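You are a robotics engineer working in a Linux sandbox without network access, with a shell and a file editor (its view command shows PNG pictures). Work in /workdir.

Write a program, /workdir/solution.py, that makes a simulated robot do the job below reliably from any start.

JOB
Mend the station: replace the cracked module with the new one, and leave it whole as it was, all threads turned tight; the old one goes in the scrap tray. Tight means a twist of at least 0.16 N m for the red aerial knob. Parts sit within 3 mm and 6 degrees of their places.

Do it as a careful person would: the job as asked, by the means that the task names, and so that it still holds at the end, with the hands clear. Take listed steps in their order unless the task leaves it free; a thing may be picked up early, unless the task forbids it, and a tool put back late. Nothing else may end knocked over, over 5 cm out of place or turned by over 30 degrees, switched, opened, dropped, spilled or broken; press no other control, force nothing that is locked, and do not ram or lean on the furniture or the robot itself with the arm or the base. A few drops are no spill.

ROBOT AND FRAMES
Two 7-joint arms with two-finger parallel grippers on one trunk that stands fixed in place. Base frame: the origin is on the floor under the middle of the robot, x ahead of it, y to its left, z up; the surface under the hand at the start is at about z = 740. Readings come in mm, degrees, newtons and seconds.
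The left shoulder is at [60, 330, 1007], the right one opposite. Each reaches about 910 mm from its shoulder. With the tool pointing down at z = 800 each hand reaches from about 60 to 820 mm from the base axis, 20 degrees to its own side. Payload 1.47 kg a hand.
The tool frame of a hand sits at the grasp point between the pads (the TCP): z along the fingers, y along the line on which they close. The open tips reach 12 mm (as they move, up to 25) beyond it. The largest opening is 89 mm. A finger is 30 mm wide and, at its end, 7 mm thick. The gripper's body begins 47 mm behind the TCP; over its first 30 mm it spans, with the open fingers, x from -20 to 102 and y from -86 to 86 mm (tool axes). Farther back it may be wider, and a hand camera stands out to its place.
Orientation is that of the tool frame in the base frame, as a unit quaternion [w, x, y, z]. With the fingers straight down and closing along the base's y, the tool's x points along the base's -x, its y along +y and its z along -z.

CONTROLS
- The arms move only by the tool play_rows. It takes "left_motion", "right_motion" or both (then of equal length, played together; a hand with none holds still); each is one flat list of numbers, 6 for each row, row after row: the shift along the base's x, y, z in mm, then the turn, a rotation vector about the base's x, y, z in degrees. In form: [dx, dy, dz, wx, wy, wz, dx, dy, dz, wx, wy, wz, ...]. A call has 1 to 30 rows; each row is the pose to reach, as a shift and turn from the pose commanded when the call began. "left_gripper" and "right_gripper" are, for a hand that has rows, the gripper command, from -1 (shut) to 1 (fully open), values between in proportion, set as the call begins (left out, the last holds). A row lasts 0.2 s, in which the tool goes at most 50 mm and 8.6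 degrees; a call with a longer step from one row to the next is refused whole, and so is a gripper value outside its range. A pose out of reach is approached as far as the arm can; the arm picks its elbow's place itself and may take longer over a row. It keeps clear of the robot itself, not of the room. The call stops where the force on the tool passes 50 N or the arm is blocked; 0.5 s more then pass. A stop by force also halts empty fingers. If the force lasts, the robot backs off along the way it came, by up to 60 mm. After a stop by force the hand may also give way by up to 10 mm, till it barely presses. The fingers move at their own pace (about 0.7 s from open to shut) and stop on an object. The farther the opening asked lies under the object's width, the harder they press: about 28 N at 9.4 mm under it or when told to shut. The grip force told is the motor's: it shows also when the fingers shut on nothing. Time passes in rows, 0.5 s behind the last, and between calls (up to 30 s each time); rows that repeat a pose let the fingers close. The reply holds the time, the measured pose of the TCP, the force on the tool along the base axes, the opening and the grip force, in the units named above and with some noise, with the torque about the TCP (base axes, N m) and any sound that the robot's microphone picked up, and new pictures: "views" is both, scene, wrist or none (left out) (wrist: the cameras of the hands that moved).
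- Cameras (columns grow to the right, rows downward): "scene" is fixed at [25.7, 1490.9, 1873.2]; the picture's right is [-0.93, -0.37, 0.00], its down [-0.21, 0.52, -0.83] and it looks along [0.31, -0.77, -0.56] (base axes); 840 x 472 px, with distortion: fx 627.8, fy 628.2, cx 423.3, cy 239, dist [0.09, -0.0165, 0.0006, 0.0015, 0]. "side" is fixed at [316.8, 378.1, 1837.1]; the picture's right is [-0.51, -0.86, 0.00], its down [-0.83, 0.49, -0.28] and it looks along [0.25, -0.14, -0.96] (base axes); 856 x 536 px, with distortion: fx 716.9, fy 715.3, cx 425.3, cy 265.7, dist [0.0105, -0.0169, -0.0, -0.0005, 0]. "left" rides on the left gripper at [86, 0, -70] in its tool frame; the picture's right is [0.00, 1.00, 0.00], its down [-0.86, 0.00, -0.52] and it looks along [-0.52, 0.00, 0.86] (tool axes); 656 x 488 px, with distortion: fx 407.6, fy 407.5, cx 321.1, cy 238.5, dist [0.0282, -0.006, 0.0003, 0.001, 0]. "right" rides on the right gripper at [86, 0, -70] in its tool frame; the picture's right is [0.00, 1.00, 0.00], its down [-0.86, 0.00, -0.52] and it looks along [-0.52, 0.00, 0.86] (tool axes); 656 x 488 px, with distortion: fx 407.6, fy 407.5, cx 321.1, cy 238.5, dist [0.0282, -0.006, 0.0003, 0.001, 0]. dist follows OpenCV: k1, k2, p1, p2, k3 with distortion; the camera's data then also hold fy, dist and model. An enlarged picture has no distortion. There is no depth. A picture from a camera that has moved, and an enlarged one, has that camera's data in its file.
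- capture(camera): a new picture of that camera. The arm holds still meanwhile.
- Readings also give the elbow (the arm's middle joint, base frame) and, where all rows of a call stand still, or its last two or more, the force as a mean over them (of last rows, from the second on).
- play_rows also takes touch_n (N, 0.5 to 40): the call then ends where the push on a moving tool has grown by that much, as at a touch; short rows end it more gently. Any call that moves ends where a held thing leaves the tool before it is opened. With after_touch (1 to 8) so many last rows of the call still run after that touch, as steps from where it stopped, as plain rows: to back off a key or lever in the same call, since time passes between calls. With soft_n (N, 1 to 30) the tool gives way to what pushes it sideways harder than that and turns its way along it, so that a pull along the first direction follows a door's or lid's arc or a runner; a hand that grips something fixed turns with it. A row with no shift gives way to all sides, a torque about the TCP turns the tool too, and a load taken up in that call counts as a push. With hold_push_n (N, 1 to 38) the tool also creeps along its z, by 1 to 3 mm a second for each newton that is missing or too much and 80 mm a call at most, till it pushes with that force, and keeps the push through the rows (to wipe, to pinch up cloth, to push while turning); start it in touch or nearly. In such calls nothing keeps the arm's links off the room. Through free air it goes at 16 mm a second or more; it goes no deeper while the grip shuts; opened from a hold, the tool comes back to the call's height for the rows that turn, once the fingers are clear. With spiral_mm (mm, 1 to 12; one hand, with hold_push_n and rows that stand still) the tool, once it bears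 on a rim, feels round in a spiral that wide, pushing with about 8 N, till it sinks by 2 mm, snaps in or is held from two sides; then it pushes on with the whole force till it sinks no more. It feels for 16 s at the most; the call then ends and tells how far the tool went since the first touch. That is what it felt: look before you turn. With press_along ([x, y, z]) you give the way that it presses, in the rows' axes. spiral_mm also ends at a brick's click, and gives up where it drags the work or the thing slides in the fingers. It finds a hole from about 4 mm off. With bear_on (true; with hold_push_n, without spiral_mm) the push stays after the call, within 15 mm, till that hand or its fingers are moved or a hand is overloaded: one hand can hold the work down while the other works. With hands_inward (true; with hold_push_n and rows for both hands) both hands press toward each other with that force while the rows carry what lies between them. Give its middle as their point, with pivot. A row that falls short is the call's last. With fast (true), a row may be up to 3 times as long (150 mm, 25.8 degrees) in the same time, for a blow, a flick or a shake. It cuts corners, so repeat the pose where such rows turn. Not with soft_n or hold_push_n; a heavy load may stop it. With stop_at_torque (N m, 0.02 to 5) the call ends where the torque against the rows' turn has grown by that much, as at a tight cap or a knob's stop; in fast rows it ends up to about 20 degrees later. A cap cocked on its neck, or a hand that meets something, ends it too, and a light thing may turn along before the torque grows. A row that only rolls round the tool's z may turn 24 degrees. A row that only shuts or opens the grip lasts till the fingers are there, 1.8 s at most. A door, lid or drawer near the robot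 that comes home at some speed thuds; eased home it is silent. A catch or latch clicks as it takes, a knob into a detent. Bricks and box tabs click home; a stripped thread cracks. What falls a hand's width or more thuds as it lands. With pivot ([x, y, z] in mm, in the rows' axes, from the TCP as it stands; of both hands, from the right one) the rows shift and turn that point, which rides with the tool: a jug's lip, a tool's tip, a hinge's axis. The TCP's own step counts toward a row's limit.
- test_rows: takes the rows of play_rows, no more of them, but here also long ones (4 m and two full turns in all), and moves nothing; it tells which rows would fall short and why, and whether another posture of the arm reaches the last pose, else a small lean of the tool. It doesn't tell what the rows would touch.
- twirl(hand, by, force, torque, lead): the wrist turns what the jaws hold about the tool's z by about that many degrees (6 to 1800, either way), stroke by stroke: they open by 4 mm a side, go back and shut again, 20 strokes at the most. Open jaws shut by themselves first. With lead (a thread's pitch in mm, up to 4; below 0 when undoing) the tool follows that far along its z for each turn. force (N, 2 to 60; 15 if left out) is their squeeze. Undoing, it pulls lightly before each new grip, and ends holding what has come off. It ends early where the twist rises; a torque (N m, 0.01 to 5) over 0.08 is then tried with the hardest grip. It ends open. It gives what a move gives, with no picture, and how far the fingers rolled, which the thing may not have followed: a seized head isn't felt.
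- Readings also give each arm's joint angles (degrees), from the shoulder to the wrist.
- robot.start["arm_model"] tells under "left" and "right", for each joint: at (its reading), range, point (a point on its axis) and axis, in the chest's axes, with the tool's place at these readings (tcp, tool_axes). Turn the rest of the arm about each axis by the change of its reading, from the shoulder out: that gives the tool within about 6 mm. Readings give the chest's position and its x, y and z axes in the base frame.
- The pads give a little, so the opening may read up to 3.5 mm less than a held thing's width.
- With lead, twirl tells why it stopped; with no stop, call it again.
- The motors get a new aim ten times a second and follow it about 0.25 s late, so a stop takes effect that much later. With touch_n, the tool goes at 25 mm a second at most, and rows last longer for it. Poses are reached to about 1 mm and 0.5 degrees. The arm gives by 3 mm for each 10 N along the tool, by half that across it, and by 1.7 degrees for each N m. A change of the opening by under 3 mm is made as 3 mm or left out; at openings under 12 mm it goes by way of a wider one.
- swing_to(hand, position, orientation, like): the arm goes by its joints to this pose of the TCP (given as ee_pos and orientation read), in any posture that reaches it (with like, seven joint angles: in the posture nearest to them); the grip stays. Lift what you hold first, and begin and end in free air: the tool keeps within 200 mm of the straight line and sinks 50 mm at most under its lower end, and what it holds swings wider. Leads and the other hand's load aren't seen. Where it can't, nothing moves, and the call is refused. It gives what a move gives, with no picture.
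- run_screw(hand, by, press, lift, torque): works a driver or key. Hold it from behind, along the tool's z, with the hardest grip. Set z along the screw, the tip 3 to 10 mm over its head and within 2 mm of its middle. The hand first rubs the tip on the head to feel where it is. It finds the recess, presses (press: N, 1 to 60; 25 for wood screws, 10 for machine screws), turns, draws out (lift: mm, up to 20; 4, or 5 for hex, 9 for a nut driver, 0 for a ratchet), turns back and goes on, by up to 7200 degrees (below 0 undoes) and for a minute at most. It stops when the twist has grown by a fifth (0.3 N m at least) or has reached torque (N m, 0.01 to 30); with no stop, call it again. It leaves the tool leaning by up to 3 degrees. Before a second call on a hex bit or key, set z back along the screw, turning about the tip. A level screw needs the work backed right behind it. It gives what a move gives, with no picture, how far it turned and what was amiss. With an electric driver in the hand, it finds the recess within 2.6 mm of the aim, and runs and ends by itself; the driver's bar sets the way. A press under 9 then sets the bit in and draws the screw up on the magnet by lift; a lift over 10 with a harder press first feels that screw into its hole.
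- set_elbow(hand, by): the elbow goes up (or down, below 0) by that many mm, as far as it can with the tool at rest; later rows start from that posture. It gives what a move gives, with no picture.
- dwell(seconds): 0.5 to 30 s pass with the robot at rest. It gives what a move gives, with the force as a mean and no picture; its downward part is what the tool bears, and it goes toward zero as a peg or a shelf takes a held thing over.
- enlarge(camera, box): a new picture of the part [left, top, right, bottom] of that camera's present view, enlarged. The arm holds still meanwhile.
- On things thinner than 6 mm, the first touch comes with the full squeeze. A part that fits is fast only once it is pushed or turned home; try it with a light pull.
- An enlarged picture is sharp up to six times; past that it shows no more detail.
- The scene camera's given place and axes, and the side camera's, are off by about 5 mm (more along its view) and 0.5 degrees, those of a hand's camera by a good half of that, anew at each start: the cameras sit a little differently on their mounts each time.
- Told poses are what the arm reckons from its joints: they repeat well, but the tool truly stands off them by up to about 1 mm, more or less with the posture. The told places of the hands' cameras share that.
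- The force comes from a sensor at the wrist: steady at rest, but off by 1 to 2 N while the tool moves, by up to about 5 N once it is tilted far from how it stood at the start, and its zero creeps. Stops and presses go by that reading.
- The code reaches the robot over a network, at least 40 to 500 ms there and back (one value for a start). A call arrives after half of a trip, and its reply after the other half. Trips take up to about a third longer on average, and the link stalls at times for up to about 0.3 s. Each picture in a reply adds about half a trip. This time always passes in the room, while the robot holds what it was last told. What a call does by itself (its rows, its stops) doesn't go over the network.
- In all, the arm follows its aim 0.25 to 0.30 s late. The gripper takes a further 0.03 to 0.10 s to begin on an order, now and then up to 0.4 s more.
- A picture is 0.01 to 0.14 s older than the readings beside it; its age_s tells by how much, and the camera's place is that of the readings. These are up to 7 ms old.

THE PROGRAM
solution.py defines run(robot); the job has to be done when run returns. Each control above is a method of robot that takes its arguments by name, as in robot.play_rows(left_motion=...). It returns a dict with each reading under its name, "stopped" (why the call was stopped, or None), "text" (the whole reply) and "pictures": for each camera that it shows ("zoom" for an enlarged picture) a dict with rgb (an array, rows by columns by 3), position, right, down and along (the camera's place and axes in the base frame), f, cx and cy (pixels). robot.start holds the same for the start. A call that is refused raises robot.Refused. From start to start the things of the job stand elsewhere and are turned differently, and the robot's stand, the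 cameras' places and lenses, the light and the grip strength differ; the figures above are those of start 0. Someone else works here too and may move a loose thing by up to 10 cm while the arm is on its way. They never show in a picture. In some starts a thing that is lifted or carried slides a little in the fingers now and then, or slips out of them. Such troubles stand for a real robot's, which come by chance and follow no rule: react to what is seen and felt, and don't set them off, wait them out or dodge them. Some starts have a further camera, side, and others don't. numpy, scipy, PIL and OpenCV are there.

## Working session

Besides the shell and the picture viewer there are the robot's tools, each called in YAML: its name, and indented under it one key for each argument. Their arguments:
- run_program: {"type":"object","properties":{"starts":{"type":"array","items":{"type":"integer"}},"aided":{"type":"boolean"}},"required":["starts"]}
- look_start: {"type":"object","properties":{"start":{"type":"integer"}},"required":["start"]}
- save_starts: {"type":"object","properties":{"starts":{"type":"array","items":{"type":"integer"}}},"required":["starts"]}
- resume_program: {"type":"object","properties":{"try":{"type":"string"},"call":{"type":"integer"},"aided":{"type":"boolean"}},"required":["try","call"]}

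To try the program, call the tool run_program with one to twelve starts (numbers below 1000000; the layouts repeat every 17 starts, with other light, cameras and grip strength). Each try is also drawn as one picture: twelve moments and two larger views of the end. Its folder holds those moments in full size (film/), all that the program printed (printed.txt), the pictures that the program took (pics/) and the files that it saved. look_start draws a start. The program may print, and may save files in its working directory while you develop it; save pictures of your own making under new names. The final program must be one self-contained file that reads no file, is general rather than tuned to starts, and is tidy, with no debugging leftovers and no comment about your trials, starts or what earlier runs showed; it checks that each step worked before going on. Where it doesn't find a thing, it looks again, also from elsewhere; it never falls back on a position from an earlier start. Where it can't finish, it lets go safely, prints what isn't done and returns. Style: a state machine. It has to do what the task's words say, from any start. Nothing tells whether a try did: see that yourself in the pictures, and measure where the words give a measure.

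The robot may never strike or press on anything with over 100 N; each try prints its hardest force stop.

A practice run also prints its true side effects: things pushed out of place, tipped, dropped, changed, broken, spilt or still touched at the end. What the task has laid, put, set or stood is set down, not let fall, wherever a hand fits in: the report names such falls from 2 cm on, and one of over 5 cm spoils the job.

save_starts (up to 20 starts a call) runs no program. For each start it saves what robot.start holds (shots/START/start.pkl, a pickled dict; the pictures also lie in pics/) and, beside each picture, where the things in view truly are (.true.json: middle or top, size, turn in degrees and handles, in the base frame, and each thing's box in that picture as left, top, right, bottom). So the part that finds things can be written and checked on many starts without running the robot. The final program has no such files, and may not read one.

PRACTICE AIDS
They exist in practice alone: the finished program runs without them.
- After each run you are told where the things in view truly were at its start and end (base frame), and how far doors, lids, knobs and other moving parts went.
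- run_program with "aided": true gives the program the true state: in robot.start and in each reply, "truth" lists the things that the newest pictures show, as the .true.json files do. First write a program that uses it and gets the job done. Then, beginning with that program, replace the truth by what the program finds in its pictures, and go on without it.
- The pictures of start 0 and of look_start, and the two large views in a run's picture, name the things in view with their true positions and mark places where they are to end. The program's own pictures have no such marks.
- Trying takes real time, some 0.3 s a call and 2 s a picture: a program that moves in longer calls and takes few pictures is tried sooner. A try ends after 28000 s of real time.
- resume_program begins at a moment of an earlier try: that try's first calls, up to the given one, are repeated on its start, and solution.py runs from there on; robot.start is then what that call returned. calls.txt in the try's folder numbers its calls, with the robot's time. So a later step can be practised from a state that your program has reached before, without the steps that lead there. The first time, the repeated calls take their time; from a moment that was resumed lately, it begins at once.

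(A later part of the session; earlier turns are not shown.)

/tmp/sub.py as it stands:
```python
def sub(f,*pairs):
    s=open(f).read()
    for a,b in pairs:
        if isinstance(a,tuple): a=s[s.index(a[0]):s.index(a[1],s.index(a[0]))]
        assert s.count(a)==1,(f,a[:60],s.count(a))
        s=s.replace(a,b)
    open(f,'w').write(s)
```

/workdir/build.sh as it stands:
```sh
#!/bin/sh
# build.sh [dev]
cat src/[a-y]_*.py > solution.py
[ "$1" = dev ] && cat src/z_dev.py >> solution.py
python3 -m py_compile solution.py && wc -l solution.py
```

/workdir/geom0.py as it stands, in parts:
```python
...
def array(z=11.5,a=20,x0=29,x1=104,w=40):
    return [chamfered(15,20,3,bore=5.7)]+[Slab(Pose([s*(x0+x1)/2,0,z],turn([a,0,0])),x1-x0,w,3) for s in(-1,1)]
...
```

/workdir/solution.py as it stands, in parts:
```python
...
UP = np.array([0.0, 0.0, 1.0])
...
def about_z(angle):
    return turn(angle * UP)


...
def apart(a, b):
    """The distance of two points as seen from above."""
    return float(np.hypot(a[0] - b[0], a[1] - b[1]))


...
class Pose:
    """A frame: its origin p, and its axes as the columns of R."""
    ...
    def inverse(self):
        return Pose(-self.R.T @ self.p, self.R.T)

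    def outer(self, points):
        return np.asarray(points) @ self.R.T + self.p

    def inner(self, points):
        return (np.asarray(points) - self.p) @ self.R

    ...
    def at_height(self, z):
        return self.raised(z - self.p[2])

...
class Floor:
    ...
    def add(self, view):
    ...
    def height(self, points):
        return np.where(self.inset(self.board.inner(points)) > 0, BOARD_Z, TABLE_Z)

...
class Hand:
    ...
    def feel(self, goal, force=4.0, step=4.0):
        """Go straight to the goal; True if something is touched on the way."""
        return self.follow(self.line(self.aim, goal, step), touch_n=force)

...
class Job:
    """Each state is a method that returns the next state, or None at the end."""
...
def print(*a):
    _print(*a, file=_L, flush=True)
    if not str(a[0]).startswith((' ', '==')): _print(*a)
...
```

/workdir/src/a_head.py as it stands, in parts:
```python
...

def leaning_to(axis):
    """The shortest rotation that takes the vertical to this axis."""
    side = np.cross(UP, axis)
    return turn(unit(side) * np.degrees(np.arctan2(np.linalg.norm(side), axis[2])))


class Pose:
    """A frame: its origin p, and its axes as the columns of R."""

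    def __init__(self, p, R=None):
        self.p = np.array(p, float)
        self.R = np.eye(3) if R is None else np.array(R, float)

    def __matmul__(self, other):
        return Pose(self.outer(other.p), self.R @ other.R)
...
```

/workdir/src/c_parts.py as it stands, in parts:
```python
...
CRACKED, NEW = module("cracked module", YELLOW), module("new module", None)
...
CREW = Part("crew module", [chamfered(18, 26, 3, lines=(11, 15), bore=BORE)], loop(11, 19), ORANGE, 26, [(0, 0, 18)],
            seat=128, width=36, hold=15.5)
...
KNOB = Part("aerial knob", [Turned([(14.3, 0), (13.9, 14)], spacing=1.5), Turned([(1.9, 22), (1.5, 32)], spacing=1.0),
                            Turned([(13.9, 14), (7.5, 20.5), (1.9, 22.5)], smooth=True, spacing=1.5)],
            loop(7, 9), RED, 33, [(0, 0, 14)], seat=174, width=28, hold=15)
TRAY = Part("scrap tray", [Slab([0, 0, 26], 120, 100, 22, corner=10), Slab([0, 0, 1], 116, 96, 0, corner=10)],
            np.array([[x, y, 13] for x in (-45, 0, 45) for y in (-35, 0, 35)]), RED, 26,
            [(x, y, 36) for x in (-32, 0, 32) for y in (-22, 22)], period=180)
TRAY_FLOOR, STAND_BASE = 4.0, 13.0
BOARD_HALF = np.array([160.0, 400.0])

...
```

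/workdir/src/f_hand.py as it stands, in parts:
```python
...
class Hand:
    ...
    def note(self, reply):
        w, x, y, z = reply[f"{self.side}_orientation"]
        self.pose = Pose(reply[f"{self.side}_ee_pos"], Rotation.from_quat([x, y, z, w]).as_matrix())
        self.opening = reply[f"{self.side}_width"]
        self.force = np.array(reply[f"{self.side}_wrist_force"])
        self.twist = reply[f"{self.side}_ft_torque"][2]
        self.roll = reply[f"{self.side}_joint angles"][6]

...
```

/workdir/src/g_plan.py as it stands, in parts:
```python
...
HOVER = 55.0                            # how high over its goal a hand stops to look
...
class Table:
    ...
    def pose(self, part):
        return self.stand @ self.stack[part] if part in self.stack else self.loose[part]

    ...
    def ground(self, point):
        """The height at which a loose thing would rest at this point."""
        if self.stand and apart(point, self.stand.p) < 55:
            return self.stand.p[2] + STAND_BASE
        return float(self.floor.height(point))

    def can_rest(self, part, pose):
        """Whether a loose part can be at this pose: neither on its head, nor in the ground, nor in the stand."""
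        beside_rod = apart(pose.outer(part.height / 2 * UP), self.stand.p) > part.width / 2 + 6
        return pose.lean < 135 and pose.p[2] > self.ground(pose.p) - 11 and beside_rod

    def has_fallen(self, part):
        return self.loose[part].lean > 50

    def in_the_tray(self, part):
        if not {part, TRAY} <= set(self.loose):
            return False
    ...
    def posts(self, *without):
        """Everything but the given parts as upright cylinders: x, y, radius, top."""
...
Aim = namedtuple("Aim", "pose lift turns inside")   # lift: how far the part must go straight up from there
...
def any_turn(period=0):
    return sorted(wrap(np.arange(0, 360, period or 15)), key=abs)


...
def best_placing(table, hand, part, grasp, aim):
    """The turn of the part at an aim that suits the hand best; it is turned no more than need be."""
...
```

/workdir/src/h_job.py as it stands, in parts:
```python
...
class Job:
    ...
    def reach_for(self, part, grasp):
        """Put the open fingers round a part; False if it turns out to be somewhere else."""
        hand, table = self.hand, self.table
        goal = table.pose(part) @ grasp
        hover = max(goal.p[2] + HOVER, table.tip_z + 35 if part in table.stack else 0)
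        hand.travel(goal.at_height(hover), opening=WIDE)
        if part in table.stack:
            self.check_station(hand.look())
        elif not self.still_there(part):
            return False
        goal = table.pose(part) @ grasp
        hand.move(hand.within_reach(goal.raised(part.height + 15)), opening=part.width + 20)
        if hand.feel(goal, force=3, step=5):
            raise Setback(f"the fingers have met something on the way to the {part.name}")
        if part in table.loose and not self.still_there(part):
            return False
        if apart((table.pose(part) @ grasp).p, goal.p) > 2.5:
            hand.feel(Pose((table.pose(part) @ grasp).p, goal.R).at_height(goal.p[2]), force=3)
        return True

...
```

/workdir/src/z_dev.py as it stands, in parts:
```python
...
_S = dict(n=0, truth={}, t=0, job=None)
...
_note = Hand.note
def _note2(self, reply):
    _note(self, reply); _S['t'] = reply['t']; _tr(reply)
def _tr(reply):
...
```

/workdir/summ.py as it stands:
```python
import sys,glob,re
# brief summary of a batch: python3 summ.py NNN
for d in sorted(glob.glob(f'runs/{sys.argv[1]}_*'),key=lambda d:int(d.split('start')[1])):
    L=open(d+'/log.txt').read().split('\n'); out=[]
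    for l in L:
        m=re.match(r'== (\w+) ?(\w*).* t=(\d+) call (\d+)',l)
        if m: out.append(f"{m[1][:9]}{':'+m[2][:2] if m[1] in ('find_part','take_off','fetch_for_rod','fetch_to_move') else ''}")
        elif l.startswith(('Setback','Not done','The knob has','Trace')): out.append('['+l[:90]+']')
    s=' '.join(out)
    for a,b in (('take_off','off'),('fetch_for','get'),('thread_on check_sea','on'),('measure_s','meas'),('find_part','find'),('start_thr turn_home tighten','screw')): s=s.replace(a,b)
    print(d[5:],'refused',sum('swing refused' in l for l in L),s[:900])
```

run_program:
  starts: [226,232,233,234,235,236]
  aided: true

```text
start 226: the program ran to its end; ended at 1002 s after 462 calls; force stops 0; side effects: none; picture: runs/048_start226/film.png
truly, at the start (base frame, mm): station stand middle [640.0, 268.0, 840.0], turned -46.0 degrees; engine module middle [640.0, 268.0, 795.0], turned -46.0 degrees; new module middle [504.0, 55.0, 768.0], turned 141.0 degrees; habitat ring middle [640.0, 268.0, 859.0], turned -46.0 degrees; crew module middle [640.0, 268.0, 889.0], turned -46.0 degrees; solar array middle [640.0, 268.0, 912.0], turned -46.0 degrees; red aerial knob middle [640.0, 268.0, 938.0], turned -46.0 degrees; cracked module middle [640.0, 268.0, 826.0], turned -46.0 degrees; scrap tray top [609.0, -111.0, 752.0], turned -92.0 degrees; scrap tray middle [609.0, -111.0, 761.0], turned -92.0 degrees; station board middle [651.0, 178.0, 744.0], turned -92.0 degrees
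truly, at the end (base frame, mm): station stand middle [640.0, 268.0, 840.0], turned -46.0 degrees; engine module middle [640.0, 269.0, 795.0], turned -46.0 degrees; new module middle [640.0, 268.0, 826.0], turned 141.0 degrees; habitat ring middle [640.0, 269.0, 859.0], turned -46.0 degrees; crew module middle [640.0, 268.0, 889.0], turned -62.0 degrees; solar array middle [640.0, 268.0, 912.0], turned -46.0 degrees; red aerial knob middle [640.0, 268.0, 938.0], turned 19.0 degrees; cracked module middle [608.0, -111.0, 772.0], turned 39.0 degrees; scrap tray top [609.0, -111.0, 752.0], turned -92.0 degrees
PLAN [('aerial knob', 1, 'tumble'), ('cracked module', 0, 'away')]
DROP cracked module away [477 294 919]
Setback in take_off: the cracked module has slipped out of the fingers
DROP aerial knob tumble [391 265 826]
Setback in fetch_for_rod: the aerial knob has slipped out of the fingers
The knob is turned to 0.27 N m
The station is mended
END robot time 1002.0 real 1171.811264514923 calls 462

start 232: the program ran to its end; ended at 977 s after 428 calls; force stops 0; side effects: none; picture: runs/048_start232/film.png
truly, at the start (base frame, mm): station stand middle [610.0, 131.0, 840.0], turned -125.0 degrees; engine module middle [610.0, 131.0, 795.0], turned -125.0 degrees; new module middle [469.0, -138.0, 764.0], turned -69.0 degrees; habitat ring middle [610.0, 131.0, 859.0], turned -125.0 degrees; crew module middle [610.0, 131.0, 889.0], turned -125.0 degrees; solar array middle [610.0, 131.0, 912.0], turned -125.0 degrees; red aerial knob middle [610.0, 131.0, 938.0], turned -125.0 degrees; cracked module middle [610.0, 131.0, 826.0], turned -125.0 degrees; scrap tray top [604.0, -123.0, 752.0], turned 120.0 degrees
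truly, at the end (base frame, mm): station stand middle [610.0, 131.0, 840.0], turned -125.0 degrees; engine module middle [611.0, 131.0, 795.0], turned -124.0 degrees; new module middle [611.0, 131.0, 826.0], turned -69.0 degrees; habitat ring middle [611.0, 131.0, 859.0], turned -125.0 degrees; crew module middle [611.0, 131.0, 889.0], turned -141.0 degrees; solar array middle [611.0, 131.0, 912.0], turned -125.0 degrees; red aerial knob middle [610.0, 131.0, 938.0], turned -179.0 degrees; cracked module middle [607.0, -122.0, 772.0], turned -129.0 degrees; scrap tray top [604.0, -123.0, 752.0], turned 120.0 degrees
PLAN [('aerial knob', 1, 'tumble'), ('crew module', 1, 'tumble')]
DROP crew module tumble [402 270 827]
Setback in fetch_for_rod: the crew module has slipped out of the fingers
DROP aerial knob tumble [360 149 826]
Setback in fetch_for_rod: the aerial knob has slipped out of the fingers
The knob is turned to 0.27 N m
The station is mended
END robot time 976.9 real 1095.3773832321167 calls 428

start 233: the program ran to its end; ended at 1022 s after 446 calls; force stops 0; side effects: none; picture: runs/048_start233/film.png
truly, at the start (base frame, mm): station stand middle [588.0, 191.0, 840.0], turned -106.0 degrees; engine module middle [588.0, 191.0, 795.0], turned -106.0 degrees; new module middle [434.0, 4.0, 766.0], turned 178.0 degrees; habitat ring middle [588.0, 191.0, 860.0], turned -106.0 degrees; crew module middle [588.0, 191.0, 889.0], turned -106.0 degrees; solar array middle [588.0, 191.0, 912.0], turned -107.0 degrees; red aerial knob middle [588.0, 191.0, 938.0], turned -106.0 degrees; cracked module middle [588.0, 191.0, 826.0], turned -106.0 degrees; scrap tray top [570.0, -149.0, 752.0], turned -90.0 degrees; scrap tray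 middle [570.0, -149.0, 761.0], turned -90.0 degrees; station board middle [604.0, 141.0, 744.0], turned -90.0 degrees
truly, at the end (base frame, mm): station stand middle [588.0, 191.0, 840.0], turned -107.0 degrees; engine module middle [588.0, 191.0, 795.0], turned -107.0 degrees; new module middle [589.0, 191.0, 826.0], turned 175.0 degrees; habitat ring middle [589.0, 191.0, 859.0], turned -107.0 degrees; crew module middle [589.0, 190.0, 889.0], turned -107.0 degrees; solar array middle [589.0, 190.0, 912.0], turned -107.0 degrees; red aerial knob middle [588.0, 191.0, 938.0], turned -22.0 degrees; cracked module middle [572.0, -149.0, 772.0], turned 144.0 degrees; scrap tray top [570.0, -149.0, 752.0], turned -90.0 degrees
PLAN [('aerial knob', 0, 'here'), ('cracked module', 0, 'away')]
DROP aerial knob here [588 189 944]
Setback in unscrew: the aerial knob has slipped out of the fingers
DROP cracked module away [420 220 920]
Setback in take_off: the cracked module has slipped out of the fingers
The knob is turned to 0.27 N m
The station is mended
END robot time 1021.5 real 1168.918390750885 calls 446

start 234: the program ran to its end; ended at 899 s after 386 calls; force stops 0; side effects: none; picture: runs/048_start234/film.png
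truly, at the start (base frame, mm): station stand middle [595.0, -5.0, 840.0], turned -141.0 degrees; engine module middle [595.0, -5.0, 795.0], turned -141.0 degrees; new module middle [456.0, -96.0, 768.0], turned 69.0 degrees; habitat ring middle [595.0, -5.0, 860.0], turned -141.0 degrees; crew module middle [595.0, -5.0, 889.0], turned -141.0 degrees; solar array middle [595.0, -5.0, 912.0], turned -141.0 degrees; red aerial knob middle [595.0, -5.0, 938.0], turned -141.0 degrees; cracked module middle [595.0, -5.0, 826.0], turned -141.0 degrees; scrap tray top [556.0, -177.0, 752.0], turned -94.0 degrees; scrap tray middle [556.0, -177.0, 761.0], turned -94.0 degrees
truly, at the end (base frame, mm): station stand middle [595.0, -5.0, 840.0], turned -142.0 degrees; engine module middle [595.0, -5.0, 795.0], turned -142.0 degrees; new module middle [596.0, -5.0, 826.0], turned 68.0 degrees; habitat ring middle [596.0, -5.0, 859.0], turned -142.0 degrees; crew module middle [596.0, -5.0, 889.0], turned 126.0 degrees; solar array middle [596.0, -5.0, 912.0], turned -142.0 degrees; red aerial knob middle [595.0, -5.0, 938.0], turned 51.0 degrees; cracked module middle [556.0, -177.0, 772.0], turned -141.0 degrees; scrap tray top [556.0, -177.0, 752.0], turned -94.0 degrees
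PLAN [('aerial knob', 1, 'tumble'), ('crew module', 1, 'tumble')]
DROP crew module tumble [516 303 834]
Setback in fetch_for_rod: the crew module has slipped out of the fingers
DROP aerial knob tumble [390 131 827]
Setback in fetch_for_rod: the aerial knob has slipped out of the fingers
The knob is turned to 0.27 N m
The station is mended
END robot time 899.0 real 1064.242922782898 calls 386

start 235: the program ran to its end; ended at 1761 s after 591 calls; force stops 0; side effects: st knob is still touched; picture: runs/048_start235/film.png
truly, at the start (base frame, mm): station stand middle [690.0, 64.0, 840.0], turned -117.0 degrees; engine module middle [690.0, 64.0, 795.0], turned -117.0 degrees; new module middle [421.0, -23.0, 760.0], turned -2.0 degrees; habitat ring middle [690.0, 64.0, 860.0], turned -117.0 degrees; crew module middle [690.0, 64.0, 889.0], turned -117.0 degrees; solar array middle [690.0, 64.0, 912.0], turned -117.0 degrees; red aerial knob middle [690.0, 64.0, 938.0], turned -117.0 degrees; cracked module middle [690.0, 64.0, 826.0], turned -117.0 degrees; scrap tray top [625.0, -190.0, 752.0], turned -90.0 degrees; scrap tray middle [625.0, -190.0, 761.0], turned -90.0 degrees
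truly, at the end (base frame, mm): station stand middle [690.0, 64.0, 840.0], turned -117.0 degrees; engine module middle [690.0, 64.0, 795.0], turned -117.0 degrees; new module middle [690.0, 64.0, 826.0], turned -173.0 degrees; habitat ring middle [690.0, 64.0, 859.0], turned -117.0 degrees; crew module middle [690.0, 64.0, 889.0], turned -116.0 degrees; solar array middle [690.0, 64.0, 912.0], turned -117.0 degrees; red aerial knob middle [74.0, 74.0, 150.0], turned -153.0 degrees; cracked module middle [626.0, -191.0, 772.0], turned -116.0 degrees; scrap tray top [625.0, -190.0, 752.0], turned -90.0 degrees
PLAN [('aerial knob', 0, 'away'), ('new module', 1, 'tumble')]
DROP aerial knob away [495  66 929]
Setback in unscrew: the aerial knob has slipped out of the fingers
DROP new module tumble [389 -23 824]
Setback in fetch_for_rod: the new module has slipped out of the fingers
Setback in make_room: no hand can get at the aerial knob
Setback in make_room: no hand can get at the aerial knob
Setback in find_part: the aerial knob is not to be found
Setback in make_room: no hand can get at the aerial knob
Setback in make_room: no hand can get at the aerial knob
Setback in make_room: no hand can get at the aerial knob
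Setback in fetch_to_move: the aerial knob is not where it was
Setback in make_room: no hand can get at the aerial knob
Setback in make_room: no hand can get at the aerial knob
Setback in make_room: no hand can get at the aerial knob
Setback in make_room: no hand can get at the aerial knob
Setback in make_room: no hand can get at the aerial knob
Setback in make_room: no hand can get at the aerial knob
Not done: the aerial knob is not in its place; the knob is not turned tight
END robot time 1760.9 real 2013.0217998027802 calls 591

start 236: the program ran to its end; ended at 904 s after 417 calls; force stops 0; side effects: none; picture: runs/048_start236/film.png
truly, at the start (base frame, mm): station stand middle [606.0, 2.0, 840.0], turned -87.0 degrees; engine module middle [606.0, 2.0, 795.0], turned -87.0 degrees; new module middle [574.0, 147.0, 768.0], turned 130.0 degrees; habitat ring middle [606.0, 2.0, 859.0], turned -87.0 degrees; crew module middle [606.0, 2.0, 889.0], turned -87.0 degrees; solar array middle [606.0, 2.0, 912.0], turned -87.0 degrees; red aerial knob middle [606.0, 2.0, 938.0], turned -87.0 degrees; cracked module middle [606.0, 2.0, 826.0], turned -87.0 degrees; scrap tray top [516.0, -177.0, 752.0], turned 175.0 degrees; scrap tray middle [516.0, -177.0, 761.0], turned 175.0 degrees
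truly, at the end (base frame, mm): station stand middle [606.0, 2.0, 840.0], turned -86.0 degrees; engine module middle [606.0, 2.0, 795.0], turned -87.0 degrees; new module middle [606.0, 1.0, 826.0], turned 130.0 degrees; habitat ring middle [606.0, 2.0, 859.0], turned -87.0 degrees; crew module middle [606.0, 2.0, 889.0], turned -87.0 degrees; solar array middle [607.0, 2.0, 912.0], turned -87.0 degrees; red aerial knob middle [606.0, 2.0, 938.0], turned -119.0 degrees; cracked module middle [516.0, -177.0, 772.0], turned -88.0 degrees; scrap tray top [516.0, -177.0, 752.0], turned 175.0 degrees
PLAN [('aerial knob', 1, 'tumble'), ('habitat ring', 0, 'here')]
DROP habitat ring here [605   2 945]
Setback in take_off: the habitat ring has slipped out of the fingers
DROP aerial knob tumble [403 182 828]
Setback in fetch_for_rod: the aerial knob has slipped out of the fingers
The knob is turned to 0.27 N m
The station is mended
END robot time 903.6 real 1064.707979440689 calls 417
```

```bash
cd /workdir; awk '/^DROP aerial/{f=1} f' runs/048_start235/log.txt | grep -E "^== (find_part|make_room|fetch_to_move) aer|fit v[0-9]+ aerial1 q0\.[5-9]|view .*aeri" | cut -c1-150 | head -40; python3 summ.py 048 | head -1 | cut -c1-600
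```

```text
  view 11 (call 91) aeria knob [74, 74, 150, -153, 121]
== find_part aerial knob t=244 call 107
    fit v19 aerial1 q0.60 p1.0 @590.4 -232.9 777.5 y102.5 l147.4 mv 2.4 0.1 10.2 r 26.3 19.7 -10.4 | T 512.7 -315.0 613.6 y-104.5 l121
    fit v19 aerial1 q0.51 p1.0 @585.2 -241.8 746.9 y100.0 l3.1 mv -0.7 0.2 1.9 r -0.1 3.1 -0.0 | T 512.1 -315.8 613.4 y-107.0 l121
    fit v19 aerial1 q0.51 p1.0 @589.4 -145.7 763.0 y-29.5 l155.1 mv -6.3 1.9 -1.3 r -17.6 -27.9 -5.5 | T 508.7 -217.8 598.1 y123.5 l121
    fit v19 aerial1 q0.52 p1.0 @588.3 -232.6 767.4 y79.5 l123.0 mv 0.2 0.6 0.1 r 0.0 -0.0 -0.5 | T 511.8 -320.2 608.4 y-127.5 l121
    fit v19 aerial1 q0.57 p1.0 @587.5 -233.8 764.4 y80.0 l125.9 mv -0.7 -0.5 0.1 r 2.9 -0.4 -0.1 | T 511.1 -321.0 604.7 y-127.0 l121
== fetch_to_move aerial knob t=691 call 312
== make_room aerial knob t=691 call 312
== find_part aerial knob t=694 call 313
    fit v50 aerial1 q0.54 p1.0 @657.4 -149.3 772.1 y-124.6 l136.9 mv -4.8 -2.4 7.8 r -14.7 3.8 -9.6 | T 591.4 -215.4 610.0 y28.4 l121
    fit v50 aerial1 q0.55 p1.0 @678.0 -203.5 765.7 y-0.8 l122.8 mv -0.8 -1.6 -1.6 r -0.0 0.2 -0.2 | T 590.1 -277.4 606.8 y152.2 l121
    fit v50 aerial1 q0.54 p1.0 @679.3 -202.8 763.7 y25.9 l123.1 mv 0.5 -0.9 -0.6 r 12.8 -0.2 8.2 | T 591.5 -276.6 604.7 y178.9 l121
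== fetch_to_move aerial knob t=700 call 317
== make_room aerial knob t=700 call 317
== find_part aerial knob t=721 call 318
    fit v51 aerial1 q0.57 p1.0 @662.8 -241.1 764.2 y159.6 l141.3 mv 4.1 -0.5 -0.1 r -1.4 22.0 -9.3 | T 596.5 -322.0 601.3 y-47.4 l121
    fit v54 aerial1 q0.61 p1.0 @663.4 -238.7 769.9 y127.4 l151.6 mv 3.4 -2.7 2.6 r 27.0 12.4 11.5 | T 595.5 -317.7 605.4 y-79.6 l121
    fit v54 aerial1 q0.59 p1.0 @666.3 -240.9 762.7 y124.0 l152.1 mv 3.1 -6.1 -1.6 r 28.0 11.5 8.5 | T 598.1 -320.1 598.1 y-83.0 l121
    fit v55 aerial1 q0.61 p1.0 @586.9 -244.3 760.4 y79.6 l151.5 mv -0.7 -7.4 -3.9 r 28.6 -2.8 -2.6 | T 510.6 -325.8 595.9 y-127.4 l121
    fit v59 aerial1 q0.54 p1.0 @660.3 -237.9 772.2 y162.2 l142.4 mv 3.3 -0.4 4.9 r 2.6 20.0 -2.2 | T 595.2 -316.6 609.2 y-44.8 l121
    fit v59 aerial1 q0.60 p1.0 @664.4 -239.4 768.0 y126.0 l151.2 mv 1.1 -5.3 3.7 r 27.7 11.0 11.1 | T 596.6 -318.2 603.6 y-81.0 l121
    fit v59 aerial1 q0.50 p1.0 @664.1 -144.1 764.5 y176.4 l142.3 mv 4.9 -0.8 0.2 r 17.9 25.7 12.9 | T 598.1 -212.0 601.4 y-30.6 l121
    fit v59 aerial1 q0.51 p1.0 @681.5 -157.0 761.6 y-0.1 l109.3 mv 3.3 1.0 2.6 r -0.2 -19.3 0.7 | T 591.9 -231.2 606.1 y152.9 l121
    fit v60 aerial1 q0.54 p1.0 @664.0 -244.2 758.4 y116.1 l130.5 mv 3.7 -4.9 -5.9 r 5.4 6.2 -7.8 | T 594.2 -330.0 597.7 y-90.9 l121
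    fit v60 aerial1 q0.50 p0.5 @628.6 -245.2 770.5 y-61.6 l115.3 mv 3.9 9.1 6.2 r 6.6 -12.2 16.1 | T 554.7 -304.3 613.4 y91.4 l121
== find_part aerial knob t=927 call 380
    fit v63 aerial1 q0.51 p0.9 @632.4 -215.0 750.6 y140.1 l11.2 mv 4.6 -1.8 5.6 r 11.2 -1.0 -0.4 | T 558.1 -292.2 616.8 y-66.9 l121
    fit v63 aerial1 q0.61 p1.0 @585.3 -138.3 764.5 y-40.1 l132.3 mv -1.5 -1.0 0.2 r -4.5 -8.5 -2.6 | T 502.6 -203.8 603.4 y112.9 l121
    fit v63 aerial1 q0.52 p1.0 @585.0 -138.6 764.4 y-56.8 l132.9 mv 1.7 3.1 5.4 r -40.5 -15.2 24.0 | T 504.0 -202.8 603.2 y96.2 l121
== fetch_to_move aerial knob t=954 call 395
== make_room aerial knob t=954 call 395
== find_part aerial knob t=975 call 396
    fit v64 aerial1 q0.52 p1.0 @588.7 -243.1 759.9 y83.6 l135.6 mv -1.2 -5.1 -4.4 r 12.3 -3.7 6.0 | T 514.3 -328.6 598.1 y-123.4 l121
    fit v67 aerial1 q0.54 p1.0 @589.1 -240.7 763.6 y110.5 l141.1 mv 1.1 -7.7 -3.7 r 16.8 8.2 6.6 | T 517.3 -324.8 600.8 y-96.5 l121
    fit v67 aerial1 q0.57 p1.0 @659.8 -235.7 770.3 y123.9 l134.7 mv -2.6 2.2 6.0 r 12.2 3.2 8.5 | T 593.7 -318.4 608.7 y-83.1 l121
    fit v67 aerial1 q0.56 p1.0 @606.0 -253.7 766.1 y-90.9 l122.8 mv 1.5 3.3 -1.2 r 0.2 0.0 9.2 | T 532.2 -313.9 607.2 y62.1 l121
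    fit v67 aerial1 q0.59 p1.0 @609.1 -259.1 759.1 y-55.1 l125.7 mv 4.5 -2.1 -5.2 r -4.4 -18.5 22.0 | T 535.2 -319.7 599.5 y97.9 l121
    fit v67 aerial1 q0.56 p1.0 @589.1 -243.6 759.8 y109.5 l141.3 mv 0.3 -7.2 -4.5 r 17.2 7.3 6.5 | T 517.5 -327.6 596.9 y-97.5 l121
== fetch_to_move aerial knob t=1030 call 415
048_start226 refused 0 survey meas find:sc find:ne unscrew park meas off:so park off:cr park off:ha park off:cr [Setback in off: the cracked module has slipped out of the fingers] recover find:cr get scrap get:ne on get:ha on get:cr on get:so on get:ae [Setback in get_rod: the aerial knob has slipped out of the fingers] recover find:ae get:ae fetch_to_:ae lay_down find:ae get:ae fetch_to_:ae stand_up find:ae get:ae thread_on screw meas inspect retire
```

```bash
cd /workdir && cat > /tmp/e4.py <<'E'
exec(open('/tmp/sub.py').read())
sub('src/g_plan.py',
 (("    def can_rest(self, part, pose):","    def has_fallen(self, part):"),
'''    def can_rest(self, part, pose):
        """Whether a loose part can be at this pose: not on its head, in the ground, in the stand or in the tray's wall."""
        middle = pose.outer(part.height / 2 * UP)
        if part is KNOB and TRAY in self.loose:     # the tray's corners look much like the knob
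            if abs(np.max(np.abs(self.loose[TRAY].inner(middle)[:2]) - TRAY_HALF)) < part.width / 2:
                return False
        beside_rod = apart(middle, self.stand.p) > part.width / 2 + 6
        return pose.lean < 135 and pose.p[2] > self.ground(pose.p) - 11 and beside_rod

'''),
 ("not on its head, in the ground, in the stand or in the tray's wall.","not on its head, nor within something else."),
)
sub('src/c_parts.py',
 ("BOARD_HALF = np.array([160.0, 400.0])","BOARD_HALF, TRAY_HALF = np.array([160.0, 400.0]), np.array([60.0, 50.0])"))
E
python3 /tmp/e4.py; awk 'length>120' src/[a-h]*.py
cat > x_crowd.py <<'E'

# practice: park the knob and the crew module tight beside the new module, and refuse grasps of it while they are there
_pp = Job.parking_place; _DONE = set()
def _pp2(self):
    h, t = self.hand, self.table
    if h.part in (KNOB, CREW) and h.part not in _DONE:
        _DONE.add(h.part)
        for a in range(90, 450, 15):
            p = t.loose[NEW].p + about_z(a) @ [62, 0, 0]; posts = t.posts(NEW)
            flat = len({float(t.floor.height(p + d)) for d in ([22, 0, 0], [-22, 0, 0], [0, 22, 0], [0, -22, 0])}) == 1
            if flat and np.min(np.linalg.norm(posts[:, :2] - p[:2], axis=1) - posts[:, 2]) > 45:
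                e, g = best_placing(t, h, h.part, h.grip.inverse(), Aim(Pose(p).at_height(float(t.floor.height(p))), HOVER, any_turn(), ()))
                if e > 5: print('CROWD', h.part.name, g.p); return g
    return _pp(self)
Job.parking_place = _pp2
_bg = best_grasp
def best_grasp(table, hand, part, grasps, *aims):
    if part is NEW and NEW in table.loose and any(apart(table.loose[o].p, table.loose[NEW].p) < 75 for o in (KNOB, CREW) if o in table.loose): return None
    return _bg(table, hand, part, grasps, *aims)
E
./build.sh dev && cat x_crowd.py >> solution.py
```

```text
1856 solution.py
```

run_program:
  starts: [238,243]
  aided: true

```text
start 238: the program ran to its end; ended at 899 s after 397 calls; force stops 0; side effects: none; picture: runs/049_start238/film.png
truly, at the start (base frame, mm): station stand middle [615.0, 272.0, 840.0], turned -93.0 degrees; engine module middle [615.0, 272.0, 795.0], turned -93.0 degrees; new module middle [461.0, 126.0, 768.0], turned -102.0 degrees; habitat ring middle [615.0, 272.0, 860.0], turned -93.0 degrees; crew module middle [615.0, 272.0, 889.0], turned -93.0 degrees; solar array middle [615.0, 272.0, 912.0], turned -93.0 degrees; red aerial knob middle [615.0, 272.0, 938.0], turned -93.0 degrees; cracked module middle [615.0, 272.0, 826.0], turned -93.0 degrees; scrap tray top [569.0, -28.0, 752.0], turned -89.0 degrees; scrap tray middle [569.0, -28.0, 761.0], turned -89.0 degrees
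truly, at the end (base frame, mm): station stand middle [615.0, 272.0, 840.0], turned -93.0 degrees; engine module middle [615.0, 272.0, 795.0], turned -93.0 degrees; new module middle [615.0, 272.0, 826.0], turned -110.0 degrees; habitat ring middle [615.0, 272.0, 859.0], turned -94.0 degrees; crew module middle [615.0, 272.0, 889.0], turned -94.0 degrees; solar array middle [615.0, 272.0, 912.0], turned -93.0 degrees; red aerial knob middle [615.0, 272.0, 938.0], turned 137.0 degrees; cracked module middle [574.0, -23.0, 772.0], turned -93.0 degrees; scrap tray top [569.0, -28.0, 752.0], turned -89.0 degrees
CROWD aerial knob [416.95 170.6  740.  ]
Setback in park: the solar array has slipped out of the fingers
CROWD crew module [400.91 110.71 740.  ]
Setback in fetch_for_rod: the fingers have met something on the way to the new module
The knob is turned to 0.27 N m
The station is mended
END robot time 898.5 real 907.4750792980194 calls 397

start 243: the program ran to its end; ended at 767 s after 377 calls; force stops 0; side effects: none; picture: runs/049_start243/film.png
truly, at the start (base frame, mm): station stand middle [640.0, 268.0, 840.0], turned -46.0 degrees; engine module middle [640.0, 268.0, 795.0], turned -46.0 degrees; new module middle [504.0, 54.0, 768.0], turned 141.0 degrees; habitat ring middle [640.0, 268.0, 859.0], turned -46.0 degrees; crew module middle [640.0, 268.0, 889.0], turned -46.0 degrees; solar array middle [640.0, 268.0, 912.0], turned -46.0 degrees; red aerial knob middle [640.0, 268.0, 938.0], turned -46.0 degrees; cracked module middle [640.0, 268.0, 826.0], turned -46.0 degrees; scrap tray top [609.0, -111.0, 752.0], turned -92.0 degrees
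truly, at the end (base frame, mm): station stand middle [641.0, 268.0, 840.0], turned -46.0 degrees; engine module middle [641.0, 268.0, 795.0], turned -46.0 degrees; new module middle [641.0, 268.0, 826.0], turned 140.0 degrees; habitat ring middle [641.0, 268.0, 859.0], turned -46.0 degrees; crew module middle [641.0, 268.0, 889.0], turned -46.0 degrees; solar array middle [641.0, 268.0, 912.0], turned -46.0 degrees; red aerial knob middle [641.0, 268.0, 938.0], turned -12.0 degrees; cracked module middle [608.0, -111.0, 772.0], turned -46.0 degrees; scrap tray top [609.0, -111.0, 752.0], turned -92.0 degrees
CROWD aerial knob [460.29  99.52 740.  ]
CROWD crew module [444.25  39.63 740.  ]
The knob is turned to 0.27 N m
The station is mended
END robot time 767.0 real 799.5492353439331 calls 377
```

```bash
cd /workdir && python3 summ.py 049 | cut -c1-700; n=$(grep -n "Setback in park" runs/049_start238/log.txt | cut -d: -f1); sed -n $((n-9)),$((n+22))p runs/049_start238/log.txt | cut -c1-175; echo ......; n=$(grep -n "Setback in fetch_for_rod" runs/049_start238/log.txt | cut -d: -f1); sed -n $((n-9)),$((n+14))p runs/049_start238/log.txt | cut -c1-175
```

```text
049_start238 refused 0 survey meas find:sc find:ne unscrew park meas off:so park [Setback in park: the solar array has slipped out of the fingers] recover find:so off:cr park off:ha park off:cr scrap get:ne fetch_to_:ne make_room fetch_to_:cr park get:ne fetch_to_:ne make_room fetch_to_:ae park get:ne get:ne [Setback in get_rod: the fingers have met something on the way to the new module] recover find:ne get:ne on get:ha on get:cr on get:so on get:ae thread_on screw meas inspect retire
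049_start243 refused 0 survey meas find:sc find:ne unscrew park meas off:so park off:cr park off:ha park off:cr scrap get:ne fetch_to_:ne make_room fetch_to_:cr park get:ne fetch_to_:ne make_room fetch_to_:ae park get:ne on get:ha on get:cr on get:so on get:ae thread_on screw meas inspect retire
  #114 l11 touch4.0 @614.7 273.3 972.4 e 0.1 0.4 0.2 h72 J[1, 16, 4, 94, -1, 68, -100] s123 w28.9 P 0.1 0.2 -0.7 T-0.01  
== park solar array t=284 call 114
  #115 l3  @614.5 272.8 1055.0 e -0.1 -0.1 0.0 h72 J[1, 16, 5, 82, -1, 81, -100] s84 w28.9 P 0.0 0.1 -0.5 T0.0  
  #116 swing l @[ 364  309 1054] m0.6 J[4, -34, 0, 133, 0, 81, -103] w28.9  
  #117 l6  @365.3 310.0 822.2 e 0.3 -0.0 -0.0 h72 J[5, -16, -2, 160, -1, 35, -102] s410 w28.9 P 0.1 -0.1 -0.2 T0.01  
  view 18 (call 118) solar array [366, 310, 750, -93, 0]
    fit v18 solar1 q0.22 p0.0 @363.9 311.1 794.3 y87.1 l2.7 mv -0.6 1.6 0.7 r 2.5 1.3 0.4 | T -2.4 1.5 54.2 y0.1 l0
    fit v18 solar1 q0.22 p0.0 @363.4 296.7 784.3 y87.9 l14.4 mv 13.3 -2.3 10.6 r -2.1 -14.2 -0.1 | T -3.0 -15.7 44.0 y0.9 l0
  #119 l1  @365.3 309.9 821.2 e 0.3 -0.1 2.0 h72 J[5, -16, -2, 160, -1, 35, -102] s410 w0.0 P 0.3 0.3 0.0 T0.0 stopped in row 1 (left hand): the held thing left the tool; the 
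Setback in park: the solar array has slipped out of the fingers
== recover solar array t=292 call 119
  #120 l2  @365.2 309.9 821.2 e -0.1 0.0 0.0 h72 J[5, -16, -2, 160, -1, 35, -102] s410 w29.9 P 0.2 0.2 0.0 T0.0  
  #121 l6  @365.2 310.3 1054.6 e -0.1 0.4 -0.4 h72 J[7, -34, -2, 133, -1, 80, -102] s275 w29.9 P 0.1 0.3 -0.2 T0.0  
== find_part solar array t=296 call 121
  #122 l1  @365.4 310.2 1054.8 e 0.1 0.3 -0.2 h72 J[7, -34, -2, 133, -1, 81, -102] s275 w88.7 P 0.1 0.3 0.0 T0.0  
  #123 swing l @[ 365  309 1054] m0.6 J[2, -34, 0, 133, 0, 80, 44] w88.7  
  #124 l5  @364.6 309.8 889.7 e -0.6 -0.1 -0.3 h-139 J[2, -26, 1, 155, 0, 51, 44] s385 w88.7 P 0.1 0.3 0.0 T0.0  
  view 19 (call 125) 
    fit v19 solar1 q0.66 p0.7 @365.3 309.9 739.6 y87.5 l0.0 mv 0.1 -0.0 -0.4 r 0.0 0.0 -0.1 | T -0.7 -0.1 -0.4 y0.5 l0
    fit v19 solar1 q0.67 p0.7 @365.2 309.9 739.2 y87.4 l0.4 mv -0.0 -0.0 -0.8 r 0.4 0.1 -0.2 | T -0.8 -0.2 -0.8 y0.4 l0
    fit v19 solar1 q0.66 p0.7 @365.3 309.9 739.6 y87.5 l0.0 mv 0.0 0.0 -0.4 r 0.0 0.0 0.0 | T -0.7 -0.1 -0.4 y0.5 l0
    fit v19 solar1 q0.67 p0.7 @365.2 309.9 739.2 y87.4 l0.4 mv -0.1 -0.0 -0.8 r 0.3 0.1 -0.1 | T -0.8 -0.2 -0.8 y0.4 l0
== take_off crew module t=303 call 125
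  #126 l5  @365.0 309.6 1055.1 e -0.2 -0.3 0.1 h-139 J[3, -34, 0, 133, 0, 80, 44] s275 w88.7 P 0.0 0.0 -0.2 T-0.01  
  #127 swing l @[ 614  272 1054] m0.6 J[3, 16, 2, 81, 0, 82, 46] w88.7  
  #128 l3  @614.3 272.8 967.9 e -0.3 -0.1 -0.1 h-140 J[3, 16, 2, 95, 0, 67, 46] s125 w88.7 P -0.1 0.0 0.0 T0.0  
  view 20 (call 129) 
    fit v20 stand5 q0.73 p0.6 @614.9 273.0 748.0 y0.0 l0.0 mv 0.2 0.1 0.0 r 0.0 0.0 0.0 | T -0.1 1.0 0.5 y93.0 l0
  #130 l1  @614.8 272.6 943.9 e 0.2 -0.3 -0.6 h-140 J[3, 17, 2, 97, 0, 64, 46] s133 w55.8 P 0.2 0.1 -0.2 T0.0  
  #131 l9 touch3 @614.2 273.2 903.0 e -0.4 0.3 -0.5 h-140 J[3, 20, 2, 101, 0, 58, 46] s147 w55.8 P 0.2 0.0 0.0 T0.0  
  #132 l2  @614.4 272.9 903.5 e -0.2 -0.0 0.0 h-140 J[3, 20, 2, 101, 0, 58, 46] s147 w34.7 P 0.3 -0.2 0.0 T-0.01  
  #133 l18 touch4.0 @614.4 272.7 972.3 e -0.2 -0.2 -0.2 h-140 J[4, 16, 2, 94, 0, 68, 46] s123 w34.7 P 0.2 0.1 -0.3 T0.0  
......
== fetch_for_rod new module t=479 call 212
  #213 l6  @457.7 120.0 1054.1 e 0.3 -0.8 -0.9 h60 J[18, -2, 26, 109, -33, 83, -68] s183 w88.7 P 0.0 0.6 -0.6 T0.04  
  #214 swing l @[ 484   62 1054] m1.1 J[-4, 8, 23, 98, 30, 83, 72] w88.7  
  #215 l6  @484.4 61.7 836.2 e 0.8 -0.6 -0.3 h-120 J[-1, 22, 22, 115, 32, 53, 58] s207 w88.7 P -0.5 1.3 -0.4 T0.02  
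  view 33 (call 216) 
    fit v33 new1 q0.86 p1.0 @480.5 56.0 748.0 y-0.0 l0.0 mv 0.2 -0.4 -0.0 r -0.0 -0.0 0.0 | T -0.5 1.0 -0.0 y107.0 l0
    fit v33 new1 q0.86 p1.0 @480.5 56.0 747.9 y0.0 l0.1 mv 0.2 -0.4 -0.1 r -0.2 0.1 -0.0 | T -0.5 1.0 -0.1 y107.0 l0
  #217 l1  @484.1 61.6 836.1 e 0.2 -0.4 -0.4 h-120 J[-1, 23, 22, 115, 32, 54, 58] s206 w66.0 P 0.0 -0.1 -0.3 T0.02  
  #218 l12 touch3 @484.0 61.9 782.4 e 0.1 -0.1 0.9 h-120 J[-1, 30, 23, 116, 31, 47, 55] s208 w66.0 P -0.1 0.5 -0.2 T0.04 TOUCH 
Setback in fetch_for_rod: the fingers have met something on the way to the new module
== recover new module t=501 call 218
  #219 l7  @484.5 62.4 1055.2 e 0.5 0.5 0.2 h-120 J[-4, 8, 23, 98, 31, 83, 72] s141 w66.0 P 0.2 -0.4 -0.7 T0.0  
== find_part new module t=503 call 219
  #220 l1  @484.4 62.1 1056.0 e 0.4 0.2 1.0 h-120 J[-4, 8, 23, 98, 31, 83, 72] s140 w88.7 P 0.0 0.1 -0.3 T0.02  
  #221 swing l @[ 480   56 1054] m0.8 J[41, 4, -8, 97, 0, 78, 134] w88.7  
  #222 l4  @480.8 56.0 897.9 e 0.3 -0.0 -0.1 h-78 J[40, 10, -7, 116, 1, 53, 133] s201 w88.7 P 0.3 0.0 -0.2 T0.0  
  view 34 (call 223) 
    fit v34 new1 q0.69 p1.0 @480.6 56.2 748.2 y-0.0 l0.0 mv 0.2 0.2 0.2 r 0.0 -0.0 -0.0 | T -0.4 1.2 0.2 y107.0 l0
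    fit v34 new1 q0.69 p1.0 @480.8 56.4 748.4 y-0.0 l0.4 mv 0.3 0.4 0.4 r 0.2 -0.3 -0.0 | T -0.3 1.3 0.4 y107.0 l0
== fetch_for_rod new module t=508 call 223
  #224 l4  @480.5 56.3 1054.5 e 0.0 0.3 -0.5 h-78 J[39, 4, -7, 97, 0, 78, 134] s131 w88.7 P -0.2 -0.5 -0.7 T0.0  
  #225 swing l @[ 478   62 1054] m0.9 J[18, -14, 5, 127, 36, 47, 112] w88.7  
  #226 l6  @478.4 62.8 836.1 e 0.1 0.1 -0.4 h-70 J[22, 8, 7, 136, 72, 21, 73] s326 w88.7 P -1.2 -0.7 -1.1 T0.08  
  view 35 (call 227) 
```

```bash
cd /workdir && cat > /tmp/e5.py <<'E'
exec(open('/tmp/sub.py').read())
sub('src/h_job.py',
 ("        if hand.feel(goal, force=3, step=5):\n","        if hand.feel(goal, force=3, step=5) and hand.pose.p[2] > goal.p[2] + 2:\n"))
E
python3 /tmp/e5.py; ./build.sh; awk 'length>120' solution.py; python3 -m pyflakes solution.py 2>&1 | head; python3 -c "import ast;ast.parse(open('solution.py').read())"; grep -n -i -E "truth|open\(|pickle|debug|trial|start [0-9]|layout|earlier|TODO|import " solution.py; echo ---; grep -n "print(" solution.py; echo ---; grep -n -E "#" solution.py | grep -v -- "-----" | cut -c1-150 | sed 's/  */ /g'
python3 - <<'E'
import ast,re
s=open('/workdir/solution.py').read(); t=ast.parse(s)
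names=set()
for n in ast.walk(t):
    if isinstance(n,(ast.FunctionDef,ast.ClassDef)): names.add(n.name)
for n in t.body:
    if isinstance(n,ast.Assign):
        for m in ast.walk(n):
            if isinstance(m,ast.Name) and isinstance(m.ctx,ast.Store): names.add(m.id)
print('used once:',[n for n in names if len(re.findall(r'\b'+n+r'\b',s))<2 and not n.startswith('__')])
print('twist uses',len(re.findall(r'\.twist\b',s)))
E
```

```text
1778 solution.py
python3.13: No module named pyflakes
9:from collections import namedtuple
10:from dataclasses import dataclass, replace
11:from itertools import product
13:import cv2
14:import numpy as np
15:from scipy.optimize import least_squares
16:from scipy.spatial.transform import Rotation
---
1109:                print(f"Setback in {state.__name__}: {trouble}")
1708:                print(f"The knob is turned to {twist} N m")
1724:            print("The knob has jammed above its seat")
1739:        print("The station is mended")
1769:        print("Not done: " + "; ".join(undone or ["the last check of the result"]))
---
104:# A shape gives the edges that an eye would see on it (points and tangents, in its own frame),
105:# and tells which points lie inside it, so that hidden edges can be left out.
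206:# Each has its own frame: the origin in the middle of its foot, z up.
212: core: np.ndarray # points inside it, where a picture must show its paint
213: hue: float # of that paint; None for white and grey
215: cover: list # circles that cover it as seen from above: x, y, radius
216: period: float = 0 # the turn after which it looks the same again; 0 for a round part
217: seat: float = 0 # the height of its foot over the foot of the stand
218: width: float = 0 # where it is gripped
219: hold: float = 0 # the height at which the pads take it
220: jaws: tuple = tuple(range(0, 360, 10)) # the headings at which the fingers fit
221: pitch: float = 0 # the lean of the hand that keeps its palm off the rod
222: limbs: tuple = () # further shapes, which show how it is turned
398:# A body is a list of (part, pose) in the body's own frame. A doubt is six numbers: how far the
399:# body may be shifted along, and turned about, each of three axes.
517: return Fit(pose, float(met.sum() / max(len(met), 70))) # a few edges prove little
620:PAD = np.array([0.0, 0.0, 12.0]) # the middle of the pads, in the tool frame
622:TIPPED_HOLD, TIPPED_PITCH = 20.0, -60 # how a part that has lain on its side is held when it stands again
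624:ROLL_LIMIT = 150.0 # the last joint is kept within this angle
625:WALL_Y = -400.0 # no part of an arm goes farther to the right
626:GIVE = 0.15 # how far the tool yields sideways, for each newton
627:CRUISE_Z = 1055.0 # a hand and its load swing clear of the station at this height
629:# Postures of the left arm, which the right one mirrors: the tool point from the shoulder, and the joints.
630:# Between them the elbow moves straight back, so it stays clear of a wall beside the robot.
681: self.mount = ORIGIN # the camera's true pose in its told frame
682: self.part = self.grip = None # what it holds, and that part's pose in the tool frame
684: self.aim = self.pose # the pose last commanded
709: # What the arm can do
745: # Moving
856: # Gripping and looking
883:HOVER = 55.0 # how high over its goal a hand stops to look
884:CLEAR = 12.0 # how far over the rod's tip a part is free of it
894: self.home_yaw = {} # how the parts that show a turn belong on the stand
939: if part is KNOB and TRAY in self.loose: # the tray's corners look much like the knob
1004:Aim = namedtuple("Aim", "pose lift turns inside") # lift: how far the part must go straight up from there
1051:NUDGE = 130.0 # how far from its last place a thing is looked for
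1053:LOOKOUTS = (520, 20, 0), (430, -30, 140), (420, 300, -140), (520, 330, 0), (450, -60, -140) # x, y, winding
1054:STROKE = 305.0 # how far the knob is turned with one grip
1055:LIGHT, HEAVY = 2.5, 4.0 # how far the hand is pressed down on the knob
1056:TWISTS = (0.27, 3), (0.27, 4), (0.21, 5), (0.19, 6) # tries at tightening: N m, and degrees a row
1095: self.hand = self.left # the one at work; the other one rests
1096: self.part = None # the one being dealt with
1098: self.unsure = {STAND, NEW, TRAY} # things to be looked for before going on
1099: self.stray = None # a part that has to be moved before going on
1116: # Deciding
1161: # Looking
1343: if hand.part is KNOB and pose.lean < 4.5: # it is too small to show so slight a lean
1349: # Taking things up
1462: # Setting things down
1605: # The knob. The stand is loose, so the hand presses it down while it turns.
1714: # Ending
used once: ['leaning_to']
twist uses 1
```

```bash
cd /workdir && cat > /tmp/e6.py <<'E'
exec(open('/tmp/sub.py').read())
sub('src/a_head.py',(("def leaning_to(axis):","class Pose:"),""))
sub('src/f_hand.py',('        self.twist = reply[f"{self.side}_ft_torque"][2]\n',""))
sub('src/z_dev.py',("_note(self, reply); _S['t']","_note(self, reply); self.twist = reply[self.side + '_ft_torque'][2]; _S['t']"))
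E
python3 /tmp/e6.py; ./build.sh; grep -c "replace(" solution.py; grep -n "leaning_to\|\.twist" solution.py; python3 -c "
import runpy; m=runpy.run_path('solution.py'); print(m['run'])"; cp solution.py final_050.py; md5sum solution.py; tail -5 solution.py
```

```text
1771 solution.py
2
<function run at 0x7f3184062d40>
8422f529bf6fcb86d98e2a0962798702  solution.py
        return None


def run(robot):
    Job(robot).run()
```

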